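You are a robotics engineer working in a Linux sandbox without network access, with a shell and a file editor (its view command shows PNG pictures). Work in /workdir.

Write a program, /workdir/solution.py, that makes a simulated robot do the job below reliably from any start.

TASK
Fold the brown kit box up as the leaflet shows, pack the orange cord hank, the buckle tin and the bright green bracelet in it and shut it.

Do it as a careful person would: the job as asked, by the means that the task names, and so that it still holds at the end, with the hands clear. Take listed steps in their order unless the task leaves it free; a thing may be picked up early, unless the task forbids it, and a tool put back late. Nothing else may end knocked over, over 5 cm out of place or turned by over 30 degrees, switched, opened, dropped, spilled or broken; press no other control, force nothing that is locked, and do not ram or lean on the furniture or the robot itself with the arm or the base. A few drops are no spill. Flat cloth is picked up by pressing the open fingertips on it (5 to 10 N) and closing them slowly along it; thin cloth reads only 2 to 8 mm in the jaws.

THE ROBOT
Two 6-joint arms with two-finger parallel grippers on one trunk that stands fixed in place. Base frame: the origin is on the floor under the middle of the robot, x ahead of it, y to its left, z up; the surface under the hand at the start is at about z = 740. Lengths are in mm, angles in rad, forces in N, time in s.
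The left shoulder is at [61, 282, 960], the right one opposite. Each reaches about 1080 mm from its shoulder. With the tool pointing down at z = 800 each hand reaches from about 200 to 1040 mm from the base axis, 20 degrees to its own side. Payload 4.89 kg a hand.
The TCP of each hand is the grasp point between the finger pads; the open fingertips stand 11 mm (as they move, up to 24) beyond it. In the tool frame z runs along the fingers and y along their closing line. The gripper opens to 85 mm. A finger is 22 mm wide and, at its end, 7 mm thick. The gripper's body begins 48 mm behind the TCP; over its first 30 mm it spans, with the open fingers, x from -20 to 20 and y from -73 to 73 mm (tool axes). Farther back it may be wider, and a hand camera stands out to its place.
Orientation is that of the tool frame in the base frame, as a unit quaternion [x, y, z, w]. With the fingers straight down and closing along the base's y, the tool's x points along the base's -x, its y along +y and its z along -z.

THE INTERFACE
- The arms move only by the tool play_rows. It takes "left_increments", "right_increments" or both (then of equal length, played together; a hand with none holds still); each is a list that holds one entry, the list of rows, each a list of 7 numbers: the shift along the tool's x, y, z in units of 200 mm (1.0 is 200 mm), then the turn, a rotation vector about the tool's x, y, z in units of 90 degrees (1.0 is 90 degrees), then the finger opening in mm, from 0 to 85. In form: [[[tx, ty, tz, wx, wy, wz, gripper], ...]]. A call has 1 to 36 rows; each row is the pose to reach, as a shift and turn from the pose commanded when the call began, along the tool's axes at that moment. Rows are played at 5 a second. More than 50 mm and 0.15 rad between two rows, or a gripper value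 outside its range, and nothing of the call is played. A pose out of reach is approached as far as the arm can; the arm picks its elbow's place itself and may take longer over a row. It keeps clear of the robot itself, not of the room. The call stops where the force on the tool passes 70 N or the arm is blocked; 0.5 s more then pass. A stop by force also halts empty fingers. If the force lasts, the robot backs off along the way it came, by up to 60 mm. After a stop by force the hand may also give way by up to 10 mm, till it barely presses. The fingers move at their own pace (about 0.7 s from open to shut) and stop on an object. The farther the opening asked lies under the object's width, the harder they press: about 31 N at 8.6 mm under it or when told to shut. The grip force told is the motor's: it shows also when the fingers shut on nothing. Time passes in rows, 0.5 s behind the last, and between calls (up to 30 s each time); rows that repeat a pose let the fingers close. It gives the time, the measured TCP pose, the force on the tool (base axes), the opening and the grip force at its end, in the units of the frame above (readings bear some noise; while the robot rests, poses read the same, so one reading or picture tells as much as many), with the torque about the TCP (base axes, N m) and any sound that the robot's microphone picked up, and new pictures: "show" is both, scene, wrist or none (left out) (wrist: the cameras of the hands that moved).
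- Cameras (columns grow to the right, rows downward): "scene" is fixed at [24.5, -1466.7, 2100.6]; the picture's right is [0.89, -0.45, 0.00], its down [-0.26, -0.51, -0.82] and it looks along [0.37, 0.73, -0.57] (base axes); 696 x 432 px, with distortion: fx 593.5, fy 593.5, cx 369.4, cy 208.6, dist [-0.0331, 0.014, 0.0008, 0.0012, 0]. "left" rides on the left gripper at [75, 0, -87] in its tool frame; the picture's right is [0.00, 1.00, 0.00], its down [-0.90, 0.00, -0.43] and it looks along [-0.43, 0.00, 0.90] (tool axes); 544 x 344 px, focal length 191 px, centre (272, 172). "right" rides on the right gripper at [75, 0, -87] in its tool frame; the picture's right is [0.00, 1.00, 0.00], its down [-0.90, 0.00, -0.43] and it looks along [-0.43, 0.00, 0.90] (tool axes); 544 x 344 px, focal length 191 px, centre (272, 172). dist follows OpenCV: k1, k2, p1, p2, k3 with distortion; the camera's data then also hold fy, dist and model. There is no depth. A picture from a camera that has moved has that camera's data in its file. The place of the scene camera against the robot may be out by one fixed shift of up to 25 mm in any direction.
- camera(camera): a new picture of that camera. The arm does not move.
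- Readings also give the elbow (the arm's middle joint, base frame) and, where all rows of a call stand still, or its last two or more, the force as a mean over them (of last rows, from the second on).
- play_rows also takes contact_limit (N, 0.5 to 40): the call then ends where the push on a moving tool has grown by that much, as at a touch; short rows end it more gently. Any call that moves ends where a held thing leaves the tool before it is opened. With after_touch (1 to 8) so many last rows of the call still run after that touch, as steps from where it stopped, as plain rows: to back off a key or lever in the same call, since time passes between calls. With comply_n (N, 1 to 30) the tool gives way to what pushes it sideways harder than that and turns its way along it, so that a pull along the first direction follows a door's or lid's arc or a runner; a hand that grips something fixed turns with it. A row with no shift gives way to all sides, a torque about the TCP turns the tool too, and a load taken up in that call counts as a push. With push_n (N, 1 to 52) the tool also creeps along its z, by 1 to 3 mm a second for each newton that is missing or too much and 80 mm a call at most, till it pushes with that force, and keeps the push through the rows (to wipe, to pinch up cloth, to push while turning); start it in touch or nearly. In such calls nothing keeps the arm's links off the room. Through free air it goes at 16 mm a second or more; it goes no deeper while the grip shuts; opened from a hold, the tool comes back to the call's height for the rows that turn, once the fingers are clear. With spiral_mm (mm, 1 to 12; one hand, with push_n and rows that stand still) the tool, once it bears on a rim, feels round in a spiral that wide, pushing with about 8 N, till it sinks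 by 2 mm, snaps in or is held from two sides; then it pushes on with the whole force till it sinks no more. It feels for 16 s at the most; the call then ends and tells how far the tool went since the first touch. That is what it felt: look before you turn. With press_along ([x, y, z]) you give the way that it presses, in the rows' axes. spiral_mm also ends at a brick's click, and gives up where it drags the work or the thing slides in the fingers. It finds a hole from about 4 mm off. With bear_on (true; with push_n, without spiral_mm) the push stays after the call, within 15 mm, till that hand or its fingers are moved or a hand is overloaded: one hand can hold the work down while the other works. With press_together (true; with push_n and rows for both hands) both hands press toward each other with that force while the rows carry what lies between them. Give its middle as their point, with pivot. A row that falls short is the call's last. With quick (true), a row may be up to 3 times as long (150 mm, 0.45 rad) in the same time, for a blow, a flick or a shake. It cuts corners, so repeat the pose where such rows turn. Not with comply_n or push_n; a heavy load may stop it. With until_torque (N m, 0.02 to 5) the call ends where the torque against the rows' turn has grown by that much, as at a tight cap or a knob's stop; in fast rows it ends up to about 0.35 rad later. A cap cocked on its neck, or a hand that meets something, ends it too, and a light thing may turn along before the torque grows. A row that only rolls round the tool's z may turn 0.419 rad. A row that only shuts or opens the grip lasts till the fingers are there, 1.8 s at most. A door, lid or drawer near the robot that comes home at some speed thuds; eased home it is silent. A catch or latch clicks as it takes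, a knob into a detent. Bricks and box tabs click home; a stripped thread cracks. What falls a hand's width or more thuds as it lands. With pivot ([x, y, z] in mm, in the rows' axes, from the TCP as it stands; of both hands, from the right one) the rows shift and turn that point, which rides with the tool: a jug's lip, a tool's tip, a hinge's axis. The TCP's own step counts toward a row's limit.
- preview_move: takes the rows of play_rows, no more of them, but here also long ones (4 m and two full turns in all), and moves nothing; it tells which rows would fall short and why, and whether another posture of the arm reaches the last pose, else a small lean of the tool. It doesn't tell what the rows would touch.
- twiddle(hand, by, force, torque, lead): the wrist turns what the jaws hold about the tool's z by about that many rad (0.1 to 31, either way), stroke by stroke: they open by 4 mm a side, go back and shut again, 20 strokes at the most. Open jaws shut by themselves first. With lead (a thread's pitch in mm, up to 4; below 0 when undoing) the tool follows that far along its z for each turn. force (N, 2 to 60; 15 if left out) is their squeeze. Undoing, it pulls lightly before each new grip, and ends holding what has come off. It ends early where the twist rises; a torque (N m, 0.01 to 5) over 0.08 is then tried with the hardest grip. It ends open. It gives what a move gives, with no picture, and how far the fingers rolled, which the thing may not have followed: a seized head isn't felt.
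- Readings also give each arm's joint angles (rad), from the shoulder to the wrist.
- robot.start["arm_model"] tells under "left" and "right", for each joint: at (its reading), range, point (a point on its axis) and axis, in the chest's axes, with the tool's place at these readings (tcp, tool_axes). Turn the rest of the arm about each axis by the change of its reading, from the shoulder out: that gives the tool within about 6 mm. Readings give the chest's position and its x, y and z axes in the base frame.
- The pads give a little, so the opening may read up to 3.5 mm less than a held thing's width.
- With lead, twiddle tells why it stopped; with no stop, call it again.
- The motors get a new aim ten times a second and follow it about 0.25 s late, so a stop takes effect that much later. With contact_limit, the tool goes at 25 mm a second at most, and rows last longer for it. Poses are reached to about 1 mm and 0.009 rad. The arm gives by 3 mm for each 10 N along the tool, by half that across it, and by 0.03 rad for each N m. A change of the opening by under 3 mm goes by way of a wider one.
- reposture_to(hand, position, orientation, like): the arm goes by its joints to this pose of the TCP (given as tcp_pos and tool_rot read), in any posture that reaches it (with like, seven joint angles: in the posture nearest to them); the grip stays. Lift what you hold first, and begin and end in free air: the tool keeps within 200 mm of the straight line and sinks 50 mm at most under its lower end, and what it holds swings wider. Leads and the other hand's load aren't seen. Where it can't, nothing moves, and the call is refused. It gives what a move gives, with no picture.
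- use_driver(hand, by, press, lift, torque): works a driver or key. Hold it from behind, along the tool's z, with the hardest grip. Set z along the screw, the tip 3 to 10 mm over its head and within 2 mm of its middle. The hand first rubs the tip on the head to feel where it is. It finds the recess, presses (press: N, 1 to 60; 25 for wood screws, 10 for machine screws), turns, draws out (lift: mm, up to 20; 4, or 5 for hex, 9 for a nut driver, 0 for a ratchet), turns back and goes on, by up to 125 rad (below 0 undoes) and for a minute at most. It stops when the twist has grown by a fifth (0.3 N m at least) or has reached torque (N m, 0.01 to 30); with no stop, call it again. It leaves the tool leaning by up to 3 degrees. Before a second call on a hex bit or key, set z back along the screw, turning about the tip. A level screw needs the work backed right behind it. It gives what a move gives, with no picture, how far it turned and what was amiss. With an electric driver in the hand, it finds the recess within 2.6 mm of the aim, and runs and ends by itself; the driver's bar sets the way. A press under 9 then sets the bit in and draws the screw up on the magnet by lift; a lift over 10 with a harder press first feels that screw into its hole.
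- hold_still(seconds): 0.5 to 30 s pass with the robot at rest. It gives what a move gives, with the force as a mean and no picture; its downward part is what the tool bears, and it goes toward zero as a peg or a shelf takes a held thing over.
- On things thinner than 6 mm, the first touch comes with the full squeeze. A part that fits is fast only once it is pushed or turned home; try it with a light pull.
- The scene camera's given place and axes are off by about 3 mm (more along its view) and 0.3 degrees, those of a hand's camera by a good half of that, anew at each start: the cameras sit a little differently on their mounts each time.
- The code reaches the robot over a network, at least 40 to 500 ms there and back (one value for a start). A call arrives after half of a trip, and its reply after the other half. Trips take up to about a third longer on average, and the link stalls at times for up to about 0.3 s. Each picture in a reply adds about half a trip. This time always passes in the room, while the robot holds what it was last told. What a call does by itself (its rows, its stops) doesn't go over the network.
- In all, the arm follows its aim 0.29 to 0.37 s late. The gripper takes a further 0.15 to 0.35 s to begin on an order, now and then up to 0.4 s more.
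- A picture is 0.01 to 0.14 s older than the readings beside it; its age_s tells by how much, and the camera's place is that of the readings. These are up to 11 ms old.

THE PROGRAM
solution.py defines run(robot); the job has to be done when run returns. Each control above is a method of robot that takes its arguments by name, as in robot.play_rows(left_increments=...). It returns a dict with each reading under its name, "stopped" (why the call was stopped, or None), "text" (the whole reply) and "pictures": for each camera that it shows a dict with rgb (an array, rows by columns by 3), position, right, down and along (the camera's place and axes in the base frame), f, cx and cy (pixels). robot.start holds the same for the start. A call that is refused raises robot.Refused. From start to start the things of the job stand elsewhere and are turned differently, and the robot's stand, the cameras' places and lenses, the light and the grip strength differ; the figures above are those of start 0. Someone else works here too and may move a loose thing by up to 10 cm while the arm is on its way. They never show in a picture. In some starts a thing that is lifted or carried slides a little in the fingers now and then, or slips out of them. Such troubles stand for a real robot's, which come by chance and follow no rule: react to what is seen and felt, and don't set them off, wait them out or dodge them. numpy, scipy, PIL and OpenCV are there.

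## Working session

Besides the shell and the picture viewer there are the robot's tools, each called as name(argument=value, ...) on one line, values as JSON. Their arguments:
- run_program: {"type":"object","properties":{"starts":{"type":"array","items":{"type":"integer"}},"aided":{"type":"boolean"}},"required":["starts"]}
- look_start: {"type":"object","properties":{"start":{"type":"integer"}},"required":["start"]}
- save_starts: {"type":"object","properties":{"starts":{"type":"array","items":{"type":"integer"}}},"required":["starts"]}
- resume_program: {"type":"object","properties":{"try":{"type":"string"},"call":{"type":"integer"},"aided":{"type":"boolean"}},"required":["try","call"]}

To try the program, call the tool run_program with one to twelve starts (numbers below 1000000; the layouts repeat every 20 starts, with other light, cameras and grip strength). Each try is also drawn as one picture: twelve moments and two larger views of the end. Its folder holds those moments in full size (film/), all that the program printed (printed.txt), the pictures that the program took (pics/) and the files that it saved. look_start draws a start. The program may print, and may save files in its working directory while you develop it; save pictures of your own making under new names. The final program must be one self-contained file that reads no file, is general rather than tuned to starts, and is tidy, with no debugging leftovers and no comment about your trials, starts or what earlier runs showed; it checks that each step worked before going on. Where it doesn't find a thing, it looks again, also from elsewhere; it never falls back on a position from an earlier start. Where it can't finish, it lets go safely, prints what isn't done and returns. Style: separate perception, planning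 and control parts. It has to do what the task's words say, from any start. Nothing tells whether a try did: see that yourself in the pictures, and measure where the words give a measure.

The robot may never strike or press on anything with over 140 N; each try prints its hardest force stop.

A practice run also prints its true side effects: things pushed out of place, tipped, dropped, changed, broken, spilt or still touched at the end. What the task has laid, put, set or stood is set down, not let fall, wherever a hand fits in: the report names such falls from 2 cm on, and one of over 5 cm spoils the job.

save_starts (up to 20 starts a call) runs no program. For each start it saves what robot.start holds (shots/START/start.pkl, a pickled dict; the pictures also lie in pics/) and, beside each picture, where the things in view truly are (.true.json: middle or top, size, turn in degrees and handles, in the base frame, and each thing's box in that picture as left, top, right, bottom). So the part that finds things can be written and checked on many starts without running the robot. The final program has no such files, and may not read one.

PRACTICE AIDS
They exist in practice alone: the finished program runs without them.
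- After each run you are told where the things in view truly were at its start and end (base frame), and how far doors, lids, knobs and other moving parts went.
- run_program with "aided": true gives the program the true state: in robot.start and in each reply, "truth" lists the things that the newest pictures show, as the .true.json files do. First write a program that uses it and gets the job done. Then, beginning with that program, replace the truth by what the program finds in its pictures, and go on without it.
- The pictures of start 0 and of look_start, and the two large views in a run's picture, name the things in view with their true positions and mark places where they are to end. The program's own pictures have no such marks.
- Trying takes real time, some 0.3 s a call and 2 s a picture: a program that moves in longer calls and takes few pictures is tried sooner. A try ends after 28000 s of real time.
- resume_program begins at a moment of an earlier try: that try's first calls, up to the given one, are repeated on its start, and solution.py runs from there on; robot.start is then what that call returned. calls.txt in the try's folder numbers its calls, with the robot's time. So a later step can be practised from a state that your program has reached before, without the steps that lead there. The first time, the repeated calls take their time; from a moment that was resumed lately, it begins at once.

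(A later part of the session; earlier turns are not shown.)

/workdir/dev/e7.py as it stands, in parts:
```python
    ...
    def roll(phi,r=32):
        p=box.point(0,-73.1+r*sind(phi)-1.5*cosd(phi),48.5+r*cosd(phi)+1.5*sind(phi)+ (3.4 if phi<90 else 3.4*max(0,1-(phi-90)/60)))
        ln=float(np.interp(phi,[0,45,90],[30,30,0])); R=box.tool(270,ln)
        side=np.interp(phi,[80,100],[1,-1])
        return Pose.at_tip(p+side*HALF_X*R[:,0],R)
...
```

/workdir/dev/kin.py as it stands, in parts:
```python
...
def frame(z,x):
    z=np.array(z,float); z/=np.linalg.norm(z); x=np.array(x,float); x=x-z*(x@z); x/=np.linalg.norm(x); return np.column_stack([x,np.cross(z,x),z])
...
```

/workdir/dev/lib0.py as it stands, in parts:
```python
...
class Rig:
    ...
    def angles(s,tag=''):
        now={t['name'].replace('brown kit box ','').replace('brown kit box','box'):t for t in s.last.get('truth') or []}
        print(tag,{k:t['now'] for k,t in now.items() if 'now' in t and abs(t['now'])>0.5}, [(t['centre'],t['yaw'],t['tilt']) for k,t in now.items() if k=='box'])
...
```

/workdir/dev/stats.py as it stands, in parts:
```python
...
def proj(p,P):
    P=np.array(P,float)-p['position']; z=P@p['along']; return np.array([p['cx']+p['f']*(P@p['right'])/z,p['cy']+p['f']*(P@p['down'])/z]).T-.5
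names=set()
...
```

View /workdir/tmp/m.png

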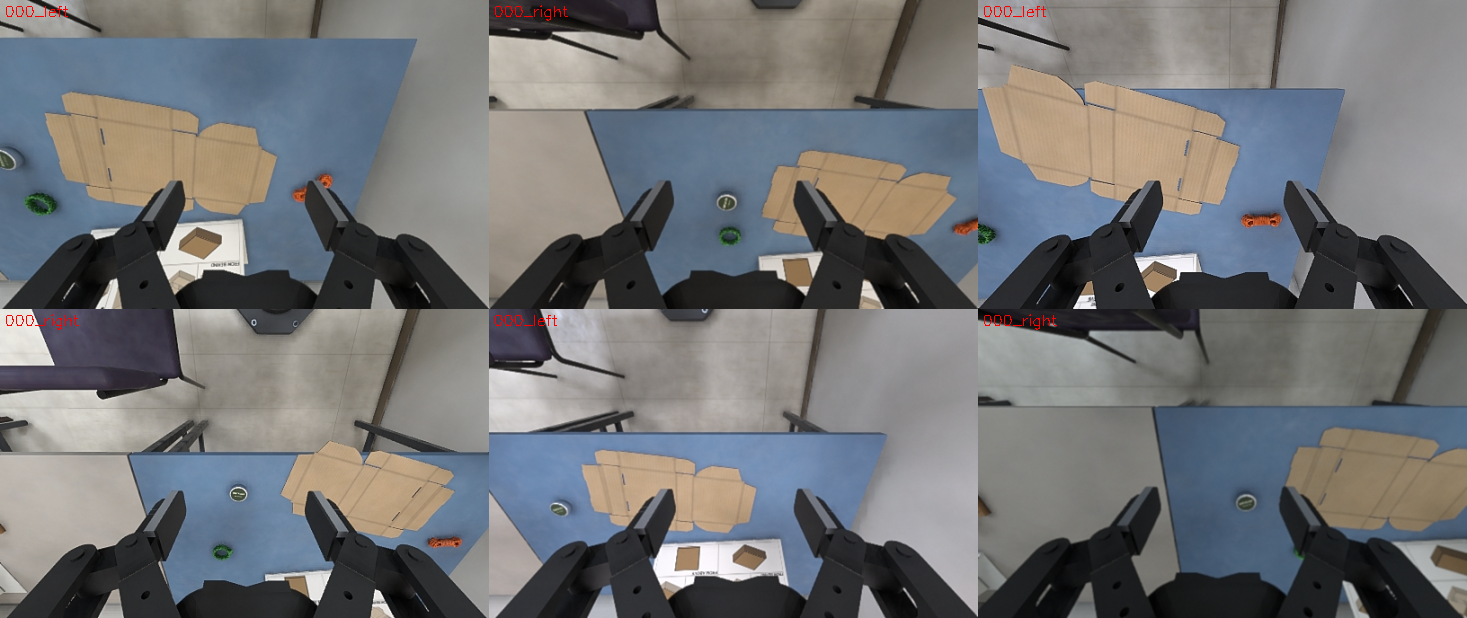

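```bash
mkdir -p /workdir/src; cd /workdir/src; cat > s0_geometry.py <<'E'
"""Folds the kit box, packs the hank, the tin and the bracelet in it and shuts it.

The parts, in order: geometry, perception, planning, control, and the job's steps.
Lengths are in mm, angles in degrees, forces in N.
"""
import itertools
import re
from collections import namedtuple

import cv2
import numpy as np
from scipy.spatial.transform import Rotation as Rot


class Setback(Exception):
    """A step that did not work and could not be put right."""


# ======================================================================================
# Geometry: the hands, the box and the things
# ======================================================================================

HANDS = ('left', 'right')
SIDE = {'left': 1, 'right': -1}
UP = np.array([0.0, 0.0, 1.0])
TIP = 24.0              # shut fingertips beyond the TCP
HALF_X = 11.0           # half the width of a finger
HALF_Y = 7.0            # half the thickness of the shut fingertips
CAMERA = np.array([75.0, 0.0, -87.0])
CARD = 3.0              # thickness of the card
RIM = 50.0              # height of the rolled front wall
NEAR, FAR = -1, 1
FRONT, BACK = -1, 1

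Kind = namedtuple('Kind', 'length width height')
KINDS = {'bracelet': Kind(70.0, 64.0, 18.0), 'tin': Kind(50.0, 50.0, 19.0), 'hank': Kind(104.0, 29.0, 20.0)}
Thing = namedtuple('Thing', 'name centre heading')      # centre: on what it lies on; heading: of its length
Panel = namedtuple('Panel', 'parent hinge out outline')


def cosd(a):
    return np.cos(np.radians(a))


def sind(a):
    return np.sin(np.radians(a))


def wrap(a, period=360.0):
    return (a + period / 2) % period - period / 2


def towards(heading):
    return np.array([cosd(heading), sind(heading), 0.0])


def heading_of(way):
    return np.degrees(np.arctan2(way[1], way[0]))


def rotation(axis, angle):
    """The matrix that turns about a unit axis."""
    x, y, z = axis
    cross = np.array([[0, -z, y], [z, 0, -x], [-y, x, 0]])
    return np.eye(3) + sind(angle) * cross + (1 - cosd(angle)) * cross @ cross


def tool_axes(heading, lean=0.0, sway=0.0):
    """A tool pointing down with its camera toward `heading`; its top leans toward the
    camera by `lean` and to the camera's left by `sway`."""
    ahead, left = towards(heading), towards(heading + 90)
    upright = np.column_stack([ahead, -left, -UP])
    return Rot.from_rotvec(np.radians(lean * left - sway * ahead)).as_matrix() @ upright


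def tip_reach(opening):
    """How far the fingertips stand beyond the TCP: they draw back on their links as they open."""
    link, shut = 57.15, -5.4
    sine = sind(shut) + opening / 2 / link
    return TIP - link * (cosd(shut) - np.sqrt(1 - sine * sine))


class Pose:
    """A TCP position and tool axes in the base frame, with a finger opening."""

    def __init__(self, p, R, grip=0.0):
        self.p, self.R, self.grip = np.array(p, float), R, float(grip)

    @staticmethod
    def at_tip(tip, R, grip=0.0):
        """The pose that has the middle between the fingertips at `tip`."""
        return Pose(tip - tip_reach(grip) * R[:, 2], R, grip)

    @property
    def tip(self):
        return self.p + TIP * self.R[:, 2]

    def moved(self, shift):
        return Pose(self.p + shift, self.R, self.grip)

    def gripping(self, grip):
        return Pose(self.p, self.R, grip)


def side_name(su):
    return 'near side' if su == NEAR else 'far side'


def wing_name(su):
    return 'near wing' if su == NEAR else 'far wing'


def ear_name(su, sv):
    return ('near' if su == NEAR else 'far') + (' front ear' if sv == FRONT else ' back ear')


def blank_panels():
    """The flat blank in the box's frame, parents first: each panel's crease (a point on it and
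    the heading in which the panel leaves it) and its outline."""
    def whole(*half):
        return [*half, *[(-u, v) for u, v in reversed(half)]]

    panels = {
        'base': Panel(None, (0, 0), 0, whole((86.5, -76.5), (86.5, 76.5))),
        'front wall': Panel('base', (0, -76.5), 270, whole((87.5, -76.5), (87.5, -123.5))),
        'wall top': Panel('front wall', (0, -123.5), 270, whole((87.5, -123.5), (87.5, -130.3))),
        'inner wall': Panel('wall top', (0, -130.3), 270, whole(
            (83.5, -130.3), (81, -175), (63, -175), (63, -178), (32, -178), (32, -175))),
        'back wall': Panel('base', (0, 76.5), 90, whole((86, 76.5), (86, 123.7))),
        'lid': Panel('back wall', (0, 123.7), 90, whole((82, 123.7), (82, 266.6))),
        'flap': Panel('lid', (0, 266.6), 90, whole((77.5, 266.6), (77.5, 294), (66, 306))),
    }
    for su in (NEAR, FAR):
        def sided(*outline):
            return [(su * u, v) for u, v in outline]

        out = 90 - 90 * su
        panels[side_name(su)] = Panel('base', (su * 86.5, 0), out, sided(
            (86.5, -73.3), (133.5, -73.3), (133.5, 73.3), (86.5, 73.3)))
        panels[ear_name(su, FRONT)] = Panel(side_name(su), (su * 110, -73.3), 270, sided(
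            (89.5, -73.3), (131.5, -73.3), (131.5, -113), (121, -132.5), (89.5, -132.5)))
        panels[ear_name(su, BACK)] = Panel(side_name(su), (su * 110, 73.3), 90, sided(
            (89.5, 73.3), (131.5, 73.3), (131.5, 109), (121, 127.5), (89.5, 127.5)))
        panels[wing_name(su)] = Panel('lid', (su * 82, 200), out, sided(
            (82, 131), (93.7, 133.3), (105.3, 145), (114.3, 158), (121, 172), (121, 246), (82, 261)))
    return panels


PANELS = blank_panels()


class Box:
    """Where the box is and how far each panel is folded. Its frame has the origin on the table
    under the middle of the base, u away from the robot, v from the front wall to the lid, z up."""

    def __init__(self, origin, heading, folds=None):
        self.origin, self.heading = np.array(origin, float), wrap(heading)
        self.folds = {name: 0.0 for name in PANELS} | (folds or {})
        self.flip = 1 if self.heading > 0 else -1
        self.axes = np.column_stack([towards(heading - 90 * self.flip), towards(heading), UP])
        self.front_hand, self.back_hand = HANDS[::-self.flip]

    def folded(self, folds):
        return Box(self.origin, self.heading, self.folds | folds)

    def point(self, u, v, z=0.0):
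        return self.origin + self.axes @ [u, v, z]

    def way(self, u, v, z=0.0):
        return self.axes @ [u, v, z]

    def local(self, p):
        return (np.asarray(p) - self.origin) @ self.axes

    def tool(self, heading, lean=0.0, sway=0.0):
        return tool_axes(heading_of(self.axes @ towards(heading)), lean, sway * self.flip)

    def frames(self):
        """For each panel, the turn and shift that take its flat middle plane to the base frame."""
        frames = {}
        for name, panel in PANELS.items():
            R, shift = frames[panel.parent] if panel.parent else (self.axes, self.point(0, 0, CARD / 2))
            turn, hinge = rotation(towards(panel.out - 90), self.folds[name]), np.array([*panel.hinge, 0.0])
            frames[name] = R @ turn, shift + R @ (hinge - turn @ hinge)
        return frames

    def faces(self):
        """The outlines of both faces of every panel."""
        return [np.array(PANELS[name].outline) @ R[:, :2].T + shift + z * R[:, 2]
                for name, (R, shift) in self.frames().items() for z in (-CARD / 2, CARD / 2)]


E
cat > s1_perception.py <<'E'
# ======================================================================================
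# Perception: the table, the box and the things, from the hand cameras
# ======================================================================================

MAP_STEP = 2.0
MAP_X, MAP_Y = np.arange(400, 1250, MAP_STEP), np.arange(-750, 750, MAP_STEP)


def log_colours(picture):
    return np.log(cv2.GaussianBlur(picture['rgb'].astype(np.float32), (0, 0), 0.5) + 12)


def table_tint(picture):
    """The table's colour in this camera: that of the bluest part of what is well lit."""
    logs = log_colours(picture).reshape(-1, 3)
    logs = logs[logs.mean(1) > np.percentile(logs.mean(1), 40)]
    warmth = logs[:, 0] - logs[:, 2]
    return np.median(logs[warmth < np.percentile(warmth, 1) + 0.15], axis=0)


def sample(image, pixels, outside=np.nan):
    """Values of `image` at an array of pixel places."""
    pixels = pixels.astype(np.float32)
    return cv2.remap(image.astype(np.float32), pixels[..., 0], pixels[..., 1], cv2.INTER_LINEAR,
                     borderMode=cv2.BORDER_CONSTANT, borderValue=outside)


def disc(radius):
    return cv2.getStructuringElement(cv2.MORPH_ELLIPSE, (2 * radius + 1,) * 2)


class View:
    """A hand camera's picture, its colours told against the table's."""

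    def __init__(self, picture, hand, tint, mount):
        self.hand, self.mount = hand, mount
        self.position, self.f = np.array(picture['position'], float), picture['f']
        self.axes = np.array([picture['right'], picture['down'], picture['along']], float)
        self.centre = np.array([picture['cx'], picture['cy']]) - 0.5
        logs = log_colours(picture) - tint
        self.warmth = logs[..., 0] - logs[..., 2]
        self.green = logs[..., 1] - (logs[..., 0] + logs[..., 2]) / 2
        self.light = logs.mean(2)
        self.contrast = np.exp(logs[..., 0]) - np.exp(logs[..., 2] + 0.36)
        self.table = (self.warmth < 0.17) & (np.abs(self.green) < 0.12)
        self.card = (self.warmth > 0.63) & (self.warmth < 1.25) & (np.abs(self.green - 0.04) < 0.09)
        dark = (self.light < -0.55) & (np.abs(self.warmth - 0.35) < 0.17) & (self.green < 0.09)
        self.hidden = cv2.dilate(cv2.morphologyEx(dark.astype(np.uint8), cv2.MORPH_OPEN, disc(2)), disc(3)) > 0
        self.evidence = np.where(self.card, 1.0, np.where(self.hidden, 0.0, -1.0)).astype(np.float32)

    def project(self, points):
        """Pixel places of points; `mount` is the camera's small shift and turn on its bracket."""
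        local = (points - self.position) @ self.axes.T - self.mount[:3]
        local = local + np.cross(local, np.radians(self.mount[3:]))
        return self.centre + self.f * local[..., :2] / np.maximum(local[..., 2:], 10.0)

    def from_above(self, image, xs, ys, z, outside=0.0):
        """`image` laid out on the level plane at height `z`; rows go with x, columns with y."""
        x, y = np.meshgrid(xs, ys, indexing='ij')
        return sample(image, self.project(np.dstack([x, y, np.full_like(x, z)])), outside)

    def silhouette(self, faces):
        mask = np.zeros(self.card.shape, np.uint8)
        corners = np.round(self.project(np.vstack(faces)) * 8).astype(np.int32)
        for polygon in np.split(corners, np.cumsum([len(face) for face in faces])[:-1]):
            cv2.fillPoly(mask, [polygon], 1, shift=3)
        return mask


def outline_samples(panel, spacing=4.0):
    """Points along a panel's outline (flat), the way it runs there, and which are off its crease."""
    points, ways = [], []
    corners = np.array([(u, v, 0.0) for u, v in panel.outline])
    for a, b in zip(corners, np.roll(corners, -1, axis=0)):
        length = np.linalg.norm(b - a)
        for part in np.arange(2.5, length - 2.0, spacing) / length:
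            points.append(a + part * (b - a))
            ways.append((b - a) / length)
    return np.array(points), np.array(ways), (np.array(points) - [*panel.hinge, 0]) @ towards(panel.out) > 1


SAMPLES = {name: outline_samples(panel) for name, panel in PANELS.items()}


def edge_points(box):
    """The outline samples of all panels in the base frame, as [face, sample], and their ways."""
    points, ways = [], []
    for name, (R, shift) in box.frames().items():
        flat, way, _ = SAMPLES[name]
        points.append([flat @ R.T + shift + z * R[:, 2] for z in (-CARD / 2, CARD / 2)])
        ways.append(way @ R.T)
    return np.concatenate(points, axis=1), np.vstack(ways)


def across(view, points, ways):
    """Pixel places of points on an edge, and the unit normals to the edge in the picture."""
    pixels = view.project(points)
    run = view.project(points + ways) - pixels
    return pixels, run[..., ::-1] * [1, -1] / np.maximum(np.linalg.norm(run, axis=-1, keepdims=True), 1e-6)


def agreement(views, box):
    """Card pixels within the box's silhouette, less those that show something else."""
    faces = box.faces()
    return sum(float(view.evidence[view.silhouette(faces) > 0].sum()) for view in views)


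def varied(box, loose, change):
    """The box with its x, y, heading and `loose` folds changed by these amounts."""
    folds = {name: box.folds[name] + angle for name, angle in zip(loose, change[3:])}
    return Box(box.origin + [*change[:2], 0], box.heading + change[2], box.folds | folds)


def climb(views, box, loose=(), steps=(32, 16, 8, 4, 2)):
    """Moves and folds the model, step by step, for as long as it covers the card better."""
    best = agreement(views, box)
    ways = np.diag([1.0, 1.0, 0.4] + [2.0] * len(loose))
    for step in steps:
        better = True
        while better:
            better = False
            for change in (*(step * ways), *(-step * ways)):
                trial = varied(box, loose, change)
                score = agreement(views, trial)
                if score > best + 2:
                    box, best, better = trial, score, True
    return best, box


Matches = namedtuple('Matches', 'face index normal seen expected')


def match_edges(view, box, span):
    """Pairs points of the model's silhouette with the edge of the card within `span` pixels."""
    points, ways = edge_points(box)
    pixels, normals = across(view, points, ways)
    mask = view.silhouette(box.faces())
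    normal = np.vstack([normals[0], -normals[0]])
    index = np.tile(np.arange(len(ways)), 2)
    face = (np.sum((pixels[1] - pixels[0])[index] * normal, axis=1) > 0).astype(int)
    pixel = pixels[face, index]

    def profile(image, offsets):
        return sample(image, pixel[:, None] + np.multiply.outer(offsets, normal).swapaxes(0, 1))

    cover = profile(mask, np.array([-4, -2, 2, 3.5, 5.5]))
    offsets = np.arange(-span - 3, span + 3.1, 0.5)
    keep = (cover[:, :2] > 0.9).all(1) & (cover[:, 2:] < 0.1).all(1) & (profile(view.hidden, offsets) == 0).all(1)
    if not keep.any():
        return Matches(face[keep], index[keep], normal[keep], pixel[keep], 0)
    face, index, normal, pixel = face[keep], index[keep], normal[keep], pixel[keep]
    windows = np.lib.stride_tricks.sliding_window_view
    warmth, contrast = (windows(profile(image, offsets), 13, axis=1) for image in (view.warmth, view.contrast))
    inside, outside = warmth[..., :5].mean(2), warmth[..., -5:].mean(2)
    fits = (inside > 0.62) & (outside < 0.6) & (inside - outside > 0.13)
    sharp = np.minimum(warmth[..., 3:6].mean(2), 0.8) - warmth[..., 7:10].mean(2)
    best = np.argmax(np.where(fits, sharp, -1), axis=1)
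    rows = np.arange(len(best))
    step = contrast[rows, best]
    high, low = step[:, :4].mean(1, keepdims=True), step[:, -4:].mean(1, keepdims=True)
    share = np.clip((step[:, 3:10] - low) / np.maximum(high - low, 0.02), 0, 1)
    offset = offsets[best + 6] + 0.5 * share.sum(1) - 1.75
    found = fits[rows, best]
    return Matches(face[found], index[found], normal[found], (pixel + offset[:, None] * normal)[found], len(best))


def fit_edges(views, box, loose=(), calibrate=False):
    """Fits the box's place and `loose` folds to the card's edges, and with `calibrate` also the
    cameras' mounts. Returns the box and the share of its visible outline that was found."""
    mounts = list({view.hand: view.mount for view in views}.values()) if calibrate else []
    spread = np.array([5.0, 5.0, 2.0] + [6.0] * len(loose) + [1.5, 1.5, 1.5, 0.15, 0.15, 0.15] * len(mounts))
    change = np.concatenate([np.zeros(3 + len(loose)), *mounts])

    def misses(change):
        for mount, values in zip(mounts, change[3 + len(loose):].reshape(-1, 6)):
            mount[:] = values
        points = edge_points(varied(box, loose, change))[0]
        return np.concatenate([np.sum((view.project(points[m.face, m.index]) - m.seen) * m.normal, axis=1)
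                               for view, m in zip(views, matches)])

    for span in (6, 3, 2):
        matches = [match_edges(view, varied(box, loose, change), span) for view in views]
        for _ in range(4):
            slopes = np.column_stack([misses(change + 0.01 * way) for way in np.eye(len(change))])
            miss = misses(change)
            slopes = (slopes - miss[:, None]) / 0.01
            weighted = slopes.T / (1 + (3 * miss / span) ** 2)
            change = change - np.linalg.solve(weighted @ slopes + np.diag(spread ** -2),
                                              weighted @ miss + change / spread ** 2)
    found = np.sum(np.abs(misses(change)) < 1.2) / max(60, sum(m.expected for m in matches))
    return varied(box, loose, change), found


def search_box(views, table, folds):
    """The box's rough place, from no earlier guess: the model is tried in all headings on the
    largest patch of card over the table."""
    card = sum(view.from_above(view.card, MAP_X, MAP_Y, table.z) for view in views) > 0.5
    count, _, stats, centres = cv2.connectedComponentsWithStats((card & table.top).astype(np.uint8))
    if count < 2:
        return None
    column, row = centres[1 + np.argmax(stats[1:, cv2.CC_STAT_AREA])]
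    middle = np.array([MAP_X[int(row)], MAP_Y[int(column)], table.z])
    trials = [Box(middle - 50 * towards(heading), heading, folds) for heading in range(5, 360, 15)]
    trials = sorted(trials, key=lambda box: -agreement(views, box))[:6]
    return max((climb(views, box, steps=(24, 10, 4, 2)) for box in trials), key=lambda pair: pair[0])[1]


def fold_by_outline(views, box, name, angles):
    """Of `angles`, the fold at which the panel's cut edges lie on the clearest edges in the
    pictures. This also tells panels that stand in front of other card."""
    flat, way, cut = SAMPLES[name]
    scores = []
    for angle in angles:
        R, shift = box.folded({name: angle}).frames()[name]
        steps = []
        for view in views:
            pixels, normals = across(view, flat[cut] @ R.T + shift, way[cut] @ R.T)
            line = pixels[:, None] + np.multiply.outer(np.arange(-3, 3.1), normals).swapaxes(0, 1)
            step = np.ptp(sample(view.light, line), axis=1) + np.ptp(sample(view.warmth, line), axis=1)
            steps += list(np.minimum(step, 0.5)[(sample(view.hidden, line) == 0).all(1)])
        scores.append(sum(steps) / (len(steps) + 8))
    return angles[int(np.argmax(scores))]


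class Table:
    """The table top as a map: where it is, and where it is seen to be bare."""

    def __init__(self, views, z):
        self.z = z
        bare = np.max([view.from_above(view.table, MAP_X, MAP_Y, z) for view in views], axis=0) > 0.5
        bare = cv2.morphologyEx(bare.astype(np.uint8), cv2.MORPH_OPEN, disc(3))
        count, labels, stats, _ = cv2.connectedComponentsWithStats(bare)
        self.bare = np.isin(labels, [i for i in range(1, count) if stats[i, cv2.CC_STAT_AREA] > 2500])
        if not self.bare.any():
            raise Setback('the table is not to be seen')
        hull = cv2.convexHull(cv2.findNonZero(self.bare.astype(np.uint8)))
        self.top = cv2.fillConvexPoly(np.zeros_like(bare), hull, 1) > 0
        rows, columns = np.nonzero(self.top)
        self.near_edge = MAP_X[rows.min()]
        self.left_end = MAP_Y[columns[MAP_X[rows] < 900].max()]

    @staticmethod
    def cells(points):
        """The map's (column, row) of points."""
        return np.round((np.asarray(points)[..., 1::-1] - [MAP_Y[0], MAP_X[0]]) / MAP_STEP).astype(np.int32)


def thing_mask(view, name):
    """The pixels that have this thing's colour."""
    orange, green = (view.warmth > 1.15) & (view.green < 0.02), (view.green > 0.25) & (view.warmth < 0.6)
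    if name == 'tin':
        return (view.warmth > 0.25) & (view.warmth < 0.63) & ~green
    return orange if name == 'hank' else green


def find_thing(view, name, z, near=None, within=160.0):
    """The thing as this picture shows it, whole and lying at height `z`, or None."""
    kind, step = KINDS[name], 2.0 if near is None else 1.0
    xs, ys = (MAP_X, MAP_Y) if near is None else (np.arange(c - within, c + within, step) for c in near[:2])
    level = z + kind.height * (0.8 if name == 'tin' else 0.55)
    mask = (view.from_above(thing_mask(view, name), xs, ys, level) > 0.5).astype(np.uint8)
    ground = view.from_above(view.table | view.card, xs, ys, level)
    hidden = view.from_above(view.hidden, xs, ys, level, outside=1.0)
    mask = cv2.morphologyEx(mask, cv2.MORPH_CLOSE, disc(int(3 / step)))
    if name == 'tin':
        mask = cv2.morphologyEx(mask, cv2.MORPH_OPEN, disc(int(8 / step)))
    found = []
    for contour in cv2.findContours(mask, cv2.RETR_EXTERNAL, cv2.CHAIN_APPROX_NONE)[0]:
        if len(contour) * step < 100:
            continue
        body = cv2.fillConvexPoly(np.zeros_like(mask), cv2.convexHull(contour), 1)
        rows, columns = np.nonzero(body)
        points = np.column_stack([xs[rows], ys[columns]])
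        ways = np.linalg.eigh(np.cov(points.T))[1][:, ::-1]
        length, width = np.ptp(points @ ways, axis=0)
        ring = (cv2.dilate(body, disc(int(11 / step))) > cv2.dilate(body, disc(int(5 / step))))
        odd = abs(length - kind.length) + abs(width - kind.width)
        if odd < 28 and length > 0.85 * kind.length and ground[ring].mean() > 0.6 and hidden[ring].mean() < 0.15:
            found.append((odd, Thing(name, np.array([*points.mean(0), z]), heading_of(ways[:, 0]))))
    return min(found, key=lambda pair: pair[0])[1] if found else None


E
cd /workdir; cat > dev/t1.py <<'E'
import json,pickle,time,sys
exec(open('src/s0_geometry.py').read()+open('src/s1_perception.py').read())
np.set_printoptions(precision=1,suppress=True,linewidth=200)
def truth(s):
    T={}
    for c in ('scene','left','right'):
        for t in json.load(open(f'shots/{s}/pics/000_{c}.true.json'))['things']: T[t['name']]=t
    return T
for s in range(20):
    d=pickle.load(open(f'shots/{s}/start.pkl','rb')); T=truth(s); t0=time.time()
    views=[View(d['pictures'][h],h,table_tint(d['pictures'][h]),np.zeros(6)) for h in HANDS]
    tab=Table(views,740.)
    b=search_box(views,tab,{}); b2,q=fit_edges(views,b)
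    c=np.array(T['brown kit box']['centre']); hd=T['brown kit box']['yaw']+90
    if 'brown kit box lid flap' in T: hd=heading_of(np.array(T['brown kit box lid flap']['centre'])-c)
    out=''
    for n,k in (('hank','orange cord hank'),('tin','buckle tin'),('bracelet','bright green bracelet')):
        out+=' '+n[0]+':'
        for v in views:
            f=find_thing(v,n,740.)
            out+='-' if f is None else '%s%s'%(np.round(f.centre[:2]-T[k]['centre'][:2]).astype(int),'' if n=='tin' else '%d'%wrap(f.heading-T[k]['yaw'],180))
    print(s,tab.near_edge,tab.left_end,(b.origin-c)[:2],'%.1f'%wrap(b.heading-hd),(b2.origin-c)[:2],'%.1f q%.2f'%(wrap(b2.heading-hd),q),out,'%.1fs'%(time.time()-t0),'hank yaw',T['orange cord hank']['yaw'])
E
python3 dev/t1.py
```

```text
0 578.0 586.0 [ 3.4 -0.8] -0.5 [ 0.3 -0.8] -0.1 q0.90  h:-- t:-[3 0] b:[-2 -3]-27[0 0]21 1.7s hank yaw -51.0
1 580.0 588.0 [2.3 2. ] 0.6 [0.4 0.2] -0.1 q0.94  h:[2 0]0- t:[ 1 -1][0 0] b:[ 1 -4]46[-1 -2]-58 1.4s hank yaw 69.0
2 586.0 584.0 [3.4 1.2] 0.5 [0.8 0.5] 0.1 q0.96  h:-- t:-[3 1] b:-[4 0]16 1.4s hank yaw -25.0
3 630.0 580.0 [2.7 0.2] -0.6 [ 0.5 -0.2] 0.0 q0.66  h:-- t:[-3  4][0 0] b:-- 1.5s hank yaw -116.0
4 576.0 540.0 [7.1 0. ] -0.0 [1.8 2.5] -0.3 q0.95  h:-- t:-[1 3] b:[1 6]-23[-1  3]13 1.4s hank yaw -47.0
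5 574.0 638.0 [ 2.7 -2. ] 0.4 [-0.7 -0.4] -0.1 q0.77  h:-- t:[  7 -13][0 2] b:-[-5  2]54 1.4s hank yaw 164.0
6 574.0 534.0 [ 2.6 -0.2] 0.6 [-1.5  2.6] 0.3 q0.70  h:-- t:[2 2][ 0 -2] b:-[-6 -4]-75 1.4s hank yaw -16.0
7 624.0 638.0 [3.1 0.3] -0.0 [1.3 1.4] -0.2 q0.81  h:[3 2]0- t:-[3 2] b:-[ 2 -1]64 1.4s hank yaw 93.0
8 574.0 588.0 [ 3.1 -1. ] -0.5 [-0.7  0.4] -0.1 q0.95  h:-- t:[-1 -5][2 1] b:[ 0 -1]52[2 2]-43 1.7s hank yaw 74.0
9 582.0 634.0 [2.1 6. ] 0.6 [0.7 1.9] 0.2 q0.82  h:-- t:[ 3 -1][2 2] b:[2 0]29[3 1]57 1.7s hank yaw -96.0
10 584.0 634.0 [1.9 2.7] 0.3 [-1.2 -0.3] -0.1 q0.81  h:[ 0 -1]0- t:[-2  1][0 1] b:[-6  2]81[-2  1]-13 1.7s hank yaw 44.0
11 622.0 630.0 [ 4.7 -2.8] 0.1 [ 1.2 -3. ] 0.0 q0.96  h:-[-2 -9]-3 t:[ 4 -6][ 2 -2] b:-[ 2 -2]-24 1.7s hank yaw 85.0
12 576.0 534.0 [-0.1  0.7] -0.0 [-2.7  1. ] 0.2 q0.86  h:-- t:[2 1][-2  1] b:-[-6  0]3 1.6s hank yaw -112.0
13 632.0 580.0 [ 3.7 -1. ] -0.1 [ 1. -1.] -0.0 q0.93  h:[-2 -2]0- t:[ 2 -3][1 2] b:[ 2 -2]-35[3 1]11 1.4s hank yaw 20.0
14 574.0 536.0 [4.4 4.2] 0.3 [0.3 1.2] -0.1 q0.96  h:[-5 -1]2- t:[0 1][1 3] b:-[0 0]59 1.7s hank yaw 43.0
15 576.0 532.0 [ 3.7 -0.9] 0.4 [ 0.8 -1.2] 0.3 q0.95  h:-- t:[-1 -2][ 3 -1] b:-- 1.8s hank yaw 37.0
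16 576.0 632.0 [ 7.4 -1.8] -0.1 [ 2.3 -1.4] -0.1 q0.95  h:-- t:[2 0][ 5 -2] b:[1 3]-78[ 6 -2]-30 1.9s hank yaw -25.0
17 624.0 632.0 [0.4 1.2] 0.2 [-3.3 -1.1] 0.0 q0.93  h:-- t:[ 2 -4][-3 -1] b:-- 1.7s hank yaw 27.0
18 574.0 632.0 [ 4.3 -2.2] -0.0 [ 0.8 -2.7] -0.0 q0.95  h:-- t:-[ 1 -3] b:-[ 0 -5]50 1.5s hank yaw 167.0
19 616.0 634.0 [ 5.4 -1.8] 0.2 [ 2.7 -0.9] -0.0 q0.63  h:-- t:[ 6 -6][-4  2] b:-[-5 -1]26 1.6s hank yaw 171.0
```

```bash
cd /workdir; cat > dev/t2.py <<'E'
import json,pickle,time,sys,collections
exec(open('src/s0_geometry.py').read()+open('src/s1_perception.py').read())
np.set_printoptions(precision=1,suppress=True,linewidth=200)
names=np.concatenate([[n]*len(SAMPLES[n][0]) for n in PANELS]); flat=np.vstack([SAMPLES[n][0] for n in PANELS]); way=np.vstack([SAMPLES[n][1] for n in PANELS])
R=collections.defaultdict(list)
for s in range(20):
    d=pickle.load(open(f'shots/{s}/start.pkl','rb'))
    views=[View(d['pictures'][h],h,table_tint(d['pictures'][h]),np.zeros(6)) for h in HANDS]
    b=search_box(views,Table(views,740.),{}); b,q=fit_edges(views,b,calibrate=True)
    for v in views:
        m=match_edges(v,b,3); P=edge_points(b)[0][m.face,m.index]
        r=-np.sum((v.project(P)-m.seen)*m.normal,1)
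        n3=np.cross(edge_points(b)[1][m.index],UP); sc=np.abs(np.sum((v.project(P+n3)-v.project(P))*m.normal,1))
        for i,x,k,f in zip(m.index,r,sc,m.face):
            R[(names[i].replace('near ','').replace('far ',''),int(round(wrap(heading_of(way[i]*[np.sign(flat[i,0]) if abs(way[i,1])>.01 else 1,1,1]),180))))].append((x/k,abs(flat[i,0]),flat[i,1]))
for k in sorted(R):
    a=np.array(R[k])
    if len(a)>25: print(k,len(a),'out by %.2f sd %.2f'%(np.median(a[:,0]),a[:,0].std()),np.median(a[:,1:],0))
E
python3 dev/t2.py; cat runs/035_start4/pics/049_right.json
cat > dev/ov.py <<'E'
import json,pickle,time,sys
exec(open('/workdir/src/s0_geometry.py').read()+open('/workdir/src/s1_perception.py').read())
np.set_printoptions(precision=1,suppress=True,linewidth=200)
def load(path):
    p=json.load(open(path+'.json')); p=p.get('camera',p) if isinstance(p.get('camera'),dict) else p
    p['rgb']=cv2.imread(path+'.png')[...,::-1].copy(); return p
def overlay(pic,v,b,k=2,span=3):
    im=cv2.resize(pic['rgb'][...,::-1],None,fx=k,fy=k,interpolation=cv2.INTER_CUBIC)
    for f in b.faces()[::2]: cv2.polylines(im,[np.round(((v.project(f)+.5)*k-.5)*8).astype('i4')],True,(0,255,255),1,cv2.LINE_AA,3)
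    for q in match_edges(v,b,span).seen: cv2.circle(im,tuple(np.round(((q+.5)*k-.5)*8).astype(int)),12,(0,0,255),-1,cv2.LINE_AA,3)
    return im
E
```

```text
('back ear', -90) 531 out by 0.07 sd 0.38 [131.5  91.8]
('back ear', -60) 335 out by 0.06 sd 0.46 [126.3 118.1]
('back ear', 0) 237 out by 0.16 sd 0.60 [114.5 127.5]
('flap', -90) 372 out by -4.05 sd 2.29 [ 77.5 279.5]
('flap', -46) 247 out by -3.86 sd 1.90 [ 70.5 301.3]
('flap', 0) 1045 out by 0.09 sd 0.41 [ 32.5 306. ]
('front ear', -90) 544 out by 0.04 sd 0.37 [131.5 -91.8]
('front ear', 0) 447 out by 0.09 sd 0.44 [ 106.5 -132.5]
('front ear', 62) 323 out by 0.12 sd 0.51 [ 126.5 -122.2]
('inner wall', 0) 1266 out by 0.03 sd 0.52 [  38.5 -175. ]
('inner wall', 87) 605 out by -0.12 sd 0.75 [  82.  -156.5]
('lid', -90) 57 out by 1.09 sd 0.81 [ 82.  262.2]
('side', -90) 2144 out by -0.04 sd 0.30 [133.5   1.2]
('wing', -90) 1216 out by -0.02 sd 0.35 [121.  210.5]
('wing', -21) 632 out by -0.15 sd 0.48 [100.  254.1]
('wing', 45) 64 out by -0.19 sd 0.40 [101.1 140.8]
('wing', 55) 203 out by -0.45 sd 0.49 [109.  150.3]
('wing', 64) 204 out by -0.61 sd 0.46 [117.1 163.9]
{"position": [677.0, -22.7, 882.0], "right": [0.9999, -0.0005, 0.016], "down": [0.0024, -0.9827, -0.1851], "along": [0.0158, 0.1852, -0.9825], "f": 191.1, "cx": 272.0, "cy": 172.0, "age_s": 0.028}
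```

```bash
cd /workdir; sed -i 's/whole((77.5, 266.6), (77.5, 294), (66, 306))/whole((77.5, 266.6), (66, 306))/; s/(105.3, 145), (114.3, 158), (121, 172)/(105, 145), (113.7, 158), (120.7, 172)/' src/s0_geometry.py; python3 dev/t2.py | grep -E "flap|wing|lid"
cat > dev/t3.py <<'E'
exec(open('/workdir/dev/ov.py').read())
D='runs/035_start4/pics/'
tint={h:table_tint(load(D+'000_'+h)) for h in HANDS}
S={'near side':90,'far side':90}; BE={ear_name(s,1):93 for s in (-1,1)}; FE={ear_name(s,-1):93 for s in (-1,1)}
FW={'front wall':90,'wall top':90,'inner wall':90}; W={'near wing':94,'far wing':94,'flap':60}
cases=[('015_right',{},(679,0)),('049_right',S,(679,0)),('071_left',S|BE,(679,0)),('095_left',S|BE|FE|{'front wall':24,'wall top':34},(679,0)),('112_left',S|BE|FE|FW,(679,-1)),('159_right',S|BE|FE|FW|W,(679,-3)),('177_right',S|BE|FE|FW|W|{'back wall':46,'lid':21},(681,-3)),('180_right',S|BE|FE|FW|W|{'back wall':46,'lid':21},(680,-4)),('218_left',S|BE|FE|FW|W|{'back wall':87,'lid':86,'flap':91},(681,-8))]
ims=[]
for n,f,c in cases:
    p=load(D+n); h=n[4:]; v=View(p,h,tint[h],np.zeros(6)); b=Box([c[0]+2,c[1]-2,740],90,f)
    loose=[k for k in f if k not in ('wall top','inner wall')]; t0=time.time()
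    b2,q=fit_edges([v],b,loose)
    print(n,b2.origin[:2],'%.1f q%.2f'%(b2.heading,q),{''.join(w[0] for w in k.split()):round(b2.folds[k]) for k in loose},[int(fold_by_outline([v],b2,ear_name(a,e),np.arange(-10,150,5))) for e in (-1,1) for a in (-1,1)],'%.1fs'%(time.time()-t0))
    ims.append(overlay(p,v,b2,1))
cv2.imwrite('tmp/m.png',np.vstack([np.hstack(ims[i:i+3]) for i in (0,3,6)]))
E
python3 dev/t3.py
```

```text
('flap', -74) 649 out by -0.24 sd 0.59 [ 71.2 288.2]
('flap', 0) 1044 out by 0.05 sd 0.39 [ 32.5 306. ]
('lid', -90) 56 out by 0.97 sd 1.10 [ 82.  262.2]
('lid', 0) 32 out by 0.32 sd 1.47 [ 79.5 266.6]
('wing', -21) 632 out by -0.19 sd 0.48 [100.  254.1]
('wing', 46) 65 out by -0.14 sd 0.39 [101.  140.9]
('wing', 56) 203 out by -0.25 sd 0.42 [108.6 150.4]
('wing', 63) 204 out by -0.31 sd 0.37 [116.6 163.8]
('wing', 90) 1212 out by 0.01 sd 0.33 [120.8 208.5]
015_right [681.5  -0.2] 90.0 q1.00 {} [0, 0, 0, 0] 0.2s
049_right [681.1  -2. ] 90.5 q0.34 {'ns': 91, 'fs': 90} [145, 145, -5, 0] 0.3s
071_left [677.1  -1.5] 90.4 q0.59 {'ns': 93, 'fs': 91, 'nbe': 90, 'fbe': 93} [0, 5, 110, 110] 0.3s
095_left [678.4  -0.3] 90.5 q0.45 {'ns': 90, 'fs': 91, 'nbe': 91, 'fbe': 94, 'nfe': 93, 'ffe': 93, 'fw': 23} [95, 100, 110, 100] 0.3s
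112_left [680.8  -1.3] 90.3 q0.68 {'ns': 89, 'fs': 90, 'nbe': 91, 'fbe': 94, 'nfe': 93, 'ffe': 93, 'fw': 93} [100, 100, 110, 100] 0.3s
159_right [680.2  -2.6] 90.5 q0.95 {'ns': 92, 'fs': 92, 'nbe': 92, 'fbe': 93, 'nfe': 93, 'ffe': 93, 'fw': 98, 'nw': 98, 'f': 60} [85, 85, 95, 95] 0.4s
177_right [681.3  -3.5] 90.7 q0.95 {'ns': 92, 'fs': 92, 'nbe': 92, 'fbe': 93, 'nfe': 93, 'ffe': 93, 'fw': 96, 'nw': 97, 'f': 60, 'bw': 45, 'l': 17} [85, 85, 95, 95] 0.4s
180_right [680.6  -3.9] 90.6 q0.97 {'ns': 92, 'fs': 92, 'nbe': 93, 'fbe': 93, 'nfe': 93, 'ffe': 93, 'fw': 97, 'nw': 97, 'f': 60, 'bw': 45, 'l': 16} [85, 80, 95, 95] 0.4s
218_left [682.5  -6.1] 90.8 q0.98 {'ns': 92, 'fs': 92, 'nbe': 93, 'fbe': 93, 'nfe': 93, 'ffe': 93, 'fw': 93, 'nw': 94, 'f': 92, 'bw': 86, 'l': 88} [-10, 60, 80, 80] 0.4s
```

View /workdir/tmp/m.png

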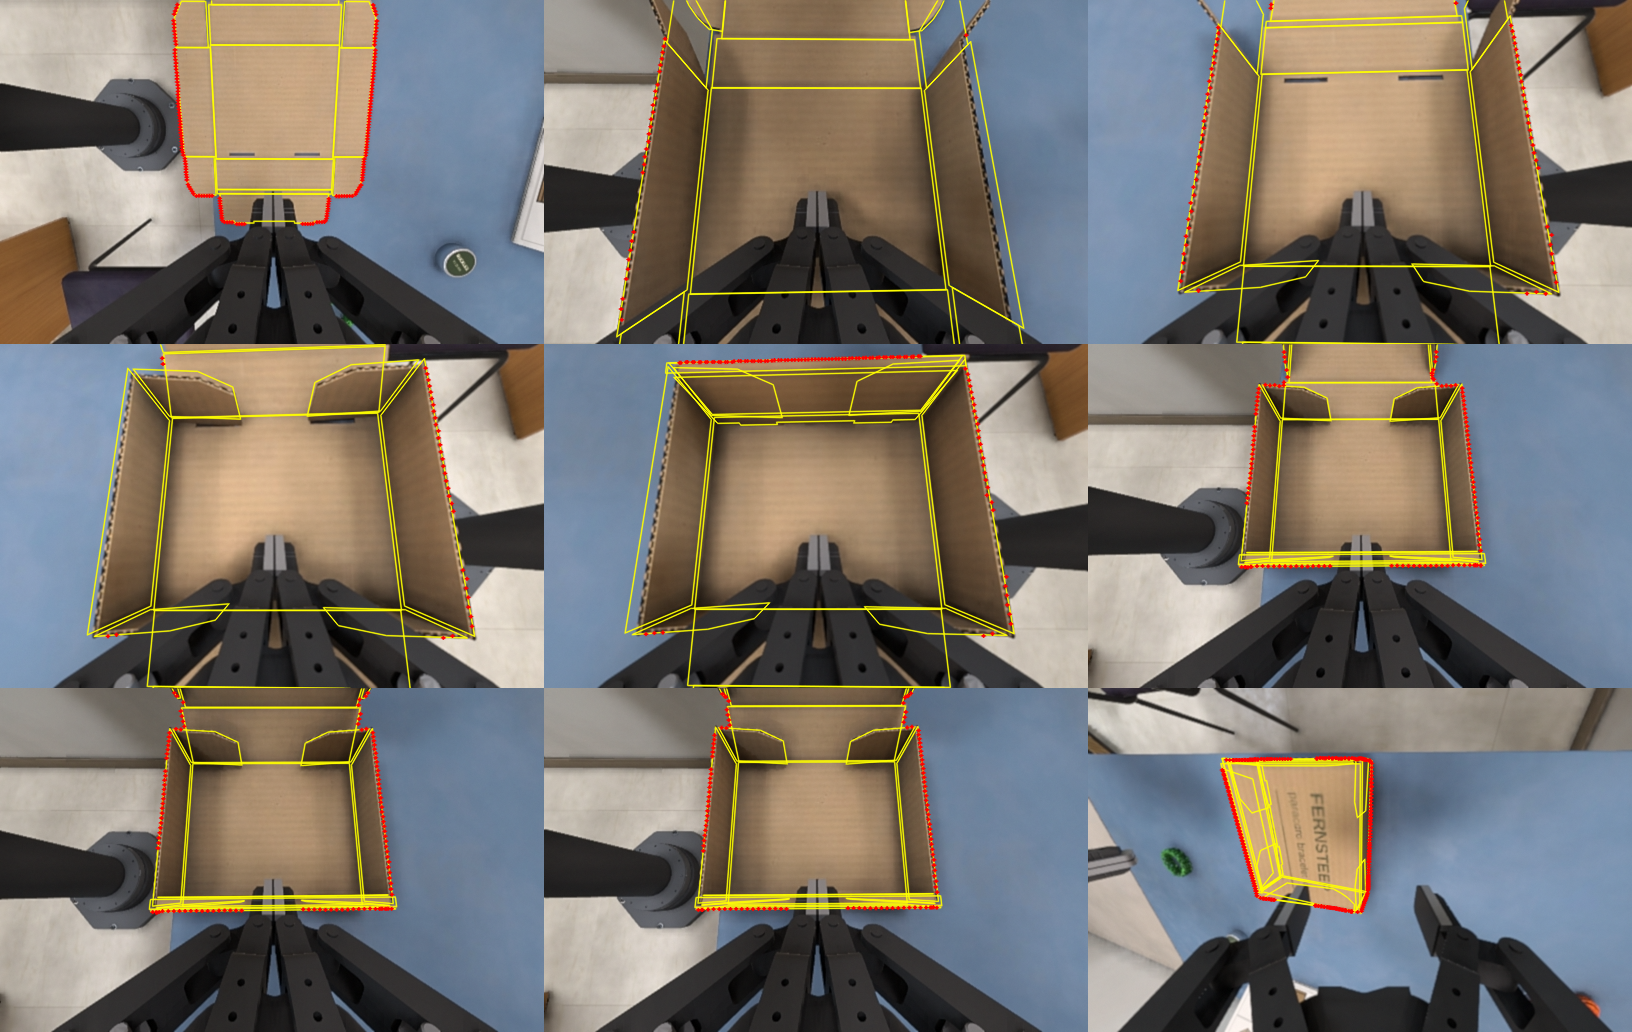

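```bash
cd /workdir; python3 - <<'E'
import pickle,numpy as np
d=pickle.load(open('shots/0/start.pkl','rb')); print([k for k in d]); m=d['arm_model']; print(m.keys()); print(m['left'])
E
grep -h -o "stopped[^|]*" runs/*/printed.txt | sed 's/[0-9]\+/N/g' | cut -c1-150 | sort | uniq -c | sort -rn | head -20; sed -n 1,12p runs/035_start4/calls.txt
```

```text
['stopped', 'text', 'clock', 'left_tcp_pos', 'left_tool_rot', 'left_wrist_force', 'left_torque', 'left_gripper_width', 'left_finger_force', 'left_joint angles', 'left_elbow', 'right_tcp_pos', 'right_tool_rot', 'right_wrist_force', 'right_torque', 'right_gripper_width', 'right_finger_force', 'right_joint angles', 'right_elbow', 'chest position', 'chest axes', 'pictures', 'arm_model']
dict_keys(['left', 'right'])
{'at': [-0.00628, 0.42377, 0.0, 1.41564, 1.83958, 1.57045, -0.00628], 'range': [[-2.96706, 2.96706], [-1.65806, 1.95477], [0.0, 0.0], [0.03491, 2.86234], [-1.15192, 4.76475], [-2.96706, 2.96706], [-3.05433, 3.05433]], 'point': [[60.0, 420.0, 0.0], [60.9, 282.0, 0.0], [60.9, 282.0, 0.0], [234.8, 414.1, 387.4], [612.7, 416.4, 283.4], [613.5, 289.4, 283.4], [713.6, 290.0, 183.4]], 'axis': [[0.0, 0.0, -1.0], [-0.0062, 1.0, 0.0], [0.0, 0.0, 0.0], [-0.0062, 1.0, 0.0], [0.0062, -1.0, 0.0], [1.0, 0.0062, 0.0002], [-0.0002, 0.0003, 1.0]], 'slides': [False, False, False, False, False, False, False], 'tcp': [713.6, 290.0, 41.4], 'tool_axes': [[-1.0, 0.0, -0.0002], [0.0, 1.0, -0.0003], [0.0002, -0.0003, -1.0]]}
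     25 stopped in row N (right hand): the held thing left the tool; the c
     17 stopped in row N (right hand): the held thing left the tool; the 
      7 stopped in row N (right hand): the held thing left the tool; the commanded pose is now the measured one
      4 stopped in row N (left hand): the held thing left the tool; the co
      2 stopped in row N (right hand): the force on the tool passed its limit at N N (the readings are from after the stop); the commanded pose is now the mea
      2 stopped in row N (left hand): the force on the tool changed by as 
      2 stopped in row N (left hand): the arm was blocked (forearm on something outside); the commanded pose is now the measured one
      2 stopped = self._send({h: r[done:done + N] for h, r in rows.items()}, options)
      1 stopped: stopped in row N (right hand): the held thing left the tool; the commanded pose is now the measured one
      1 stopped: stopped in row N (right hand): the force on the tool changed by as much as was asked; the commanded pose now lies on the row's line, as far a
      1 stopped': None, 'clock': N.N, 'left_tcp_pos': [N.N, N.N, N.N], 'left_tool_rot': [N.N, -N.N, N.N, N.N], 'left_wrist_force': [N.N, -N.N, N.N], 'left_tor
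      1 stopped in row N (right hand): the force on the tool changed by as much as was asked; the commanded pose now lies on the row's line, as far along as t
      1 stopped in row N (right hand): the force on the tool changed by as much as was asked; the commanded pose now 
      1 stopped in row N (left hand): the held thing left the tool; the commanded pose is now the measured one
      1 stopped in row N (left hand): the force on the tool passed its limit at N N (the readings are from after the
      1 stopped in row N (left hand): the force on the tool changed by as much as was asked; the commanded pose now l
      1 stopped in row N (left hand): the arm was blocked; the commanded 
1 1.1 s hold_still
2 5.4 s play_rows
3 7.8 s play_rows
4 12.3 s play_rows
5 14.7 s play_rows
6 14.9 s camera
7 17.0 s play_rows
8 19.4 s play_rows
9 23.9 s play_rows
10 26.3 s play_rows
11 26.5 s camera
12 30.3 s play_rows
```

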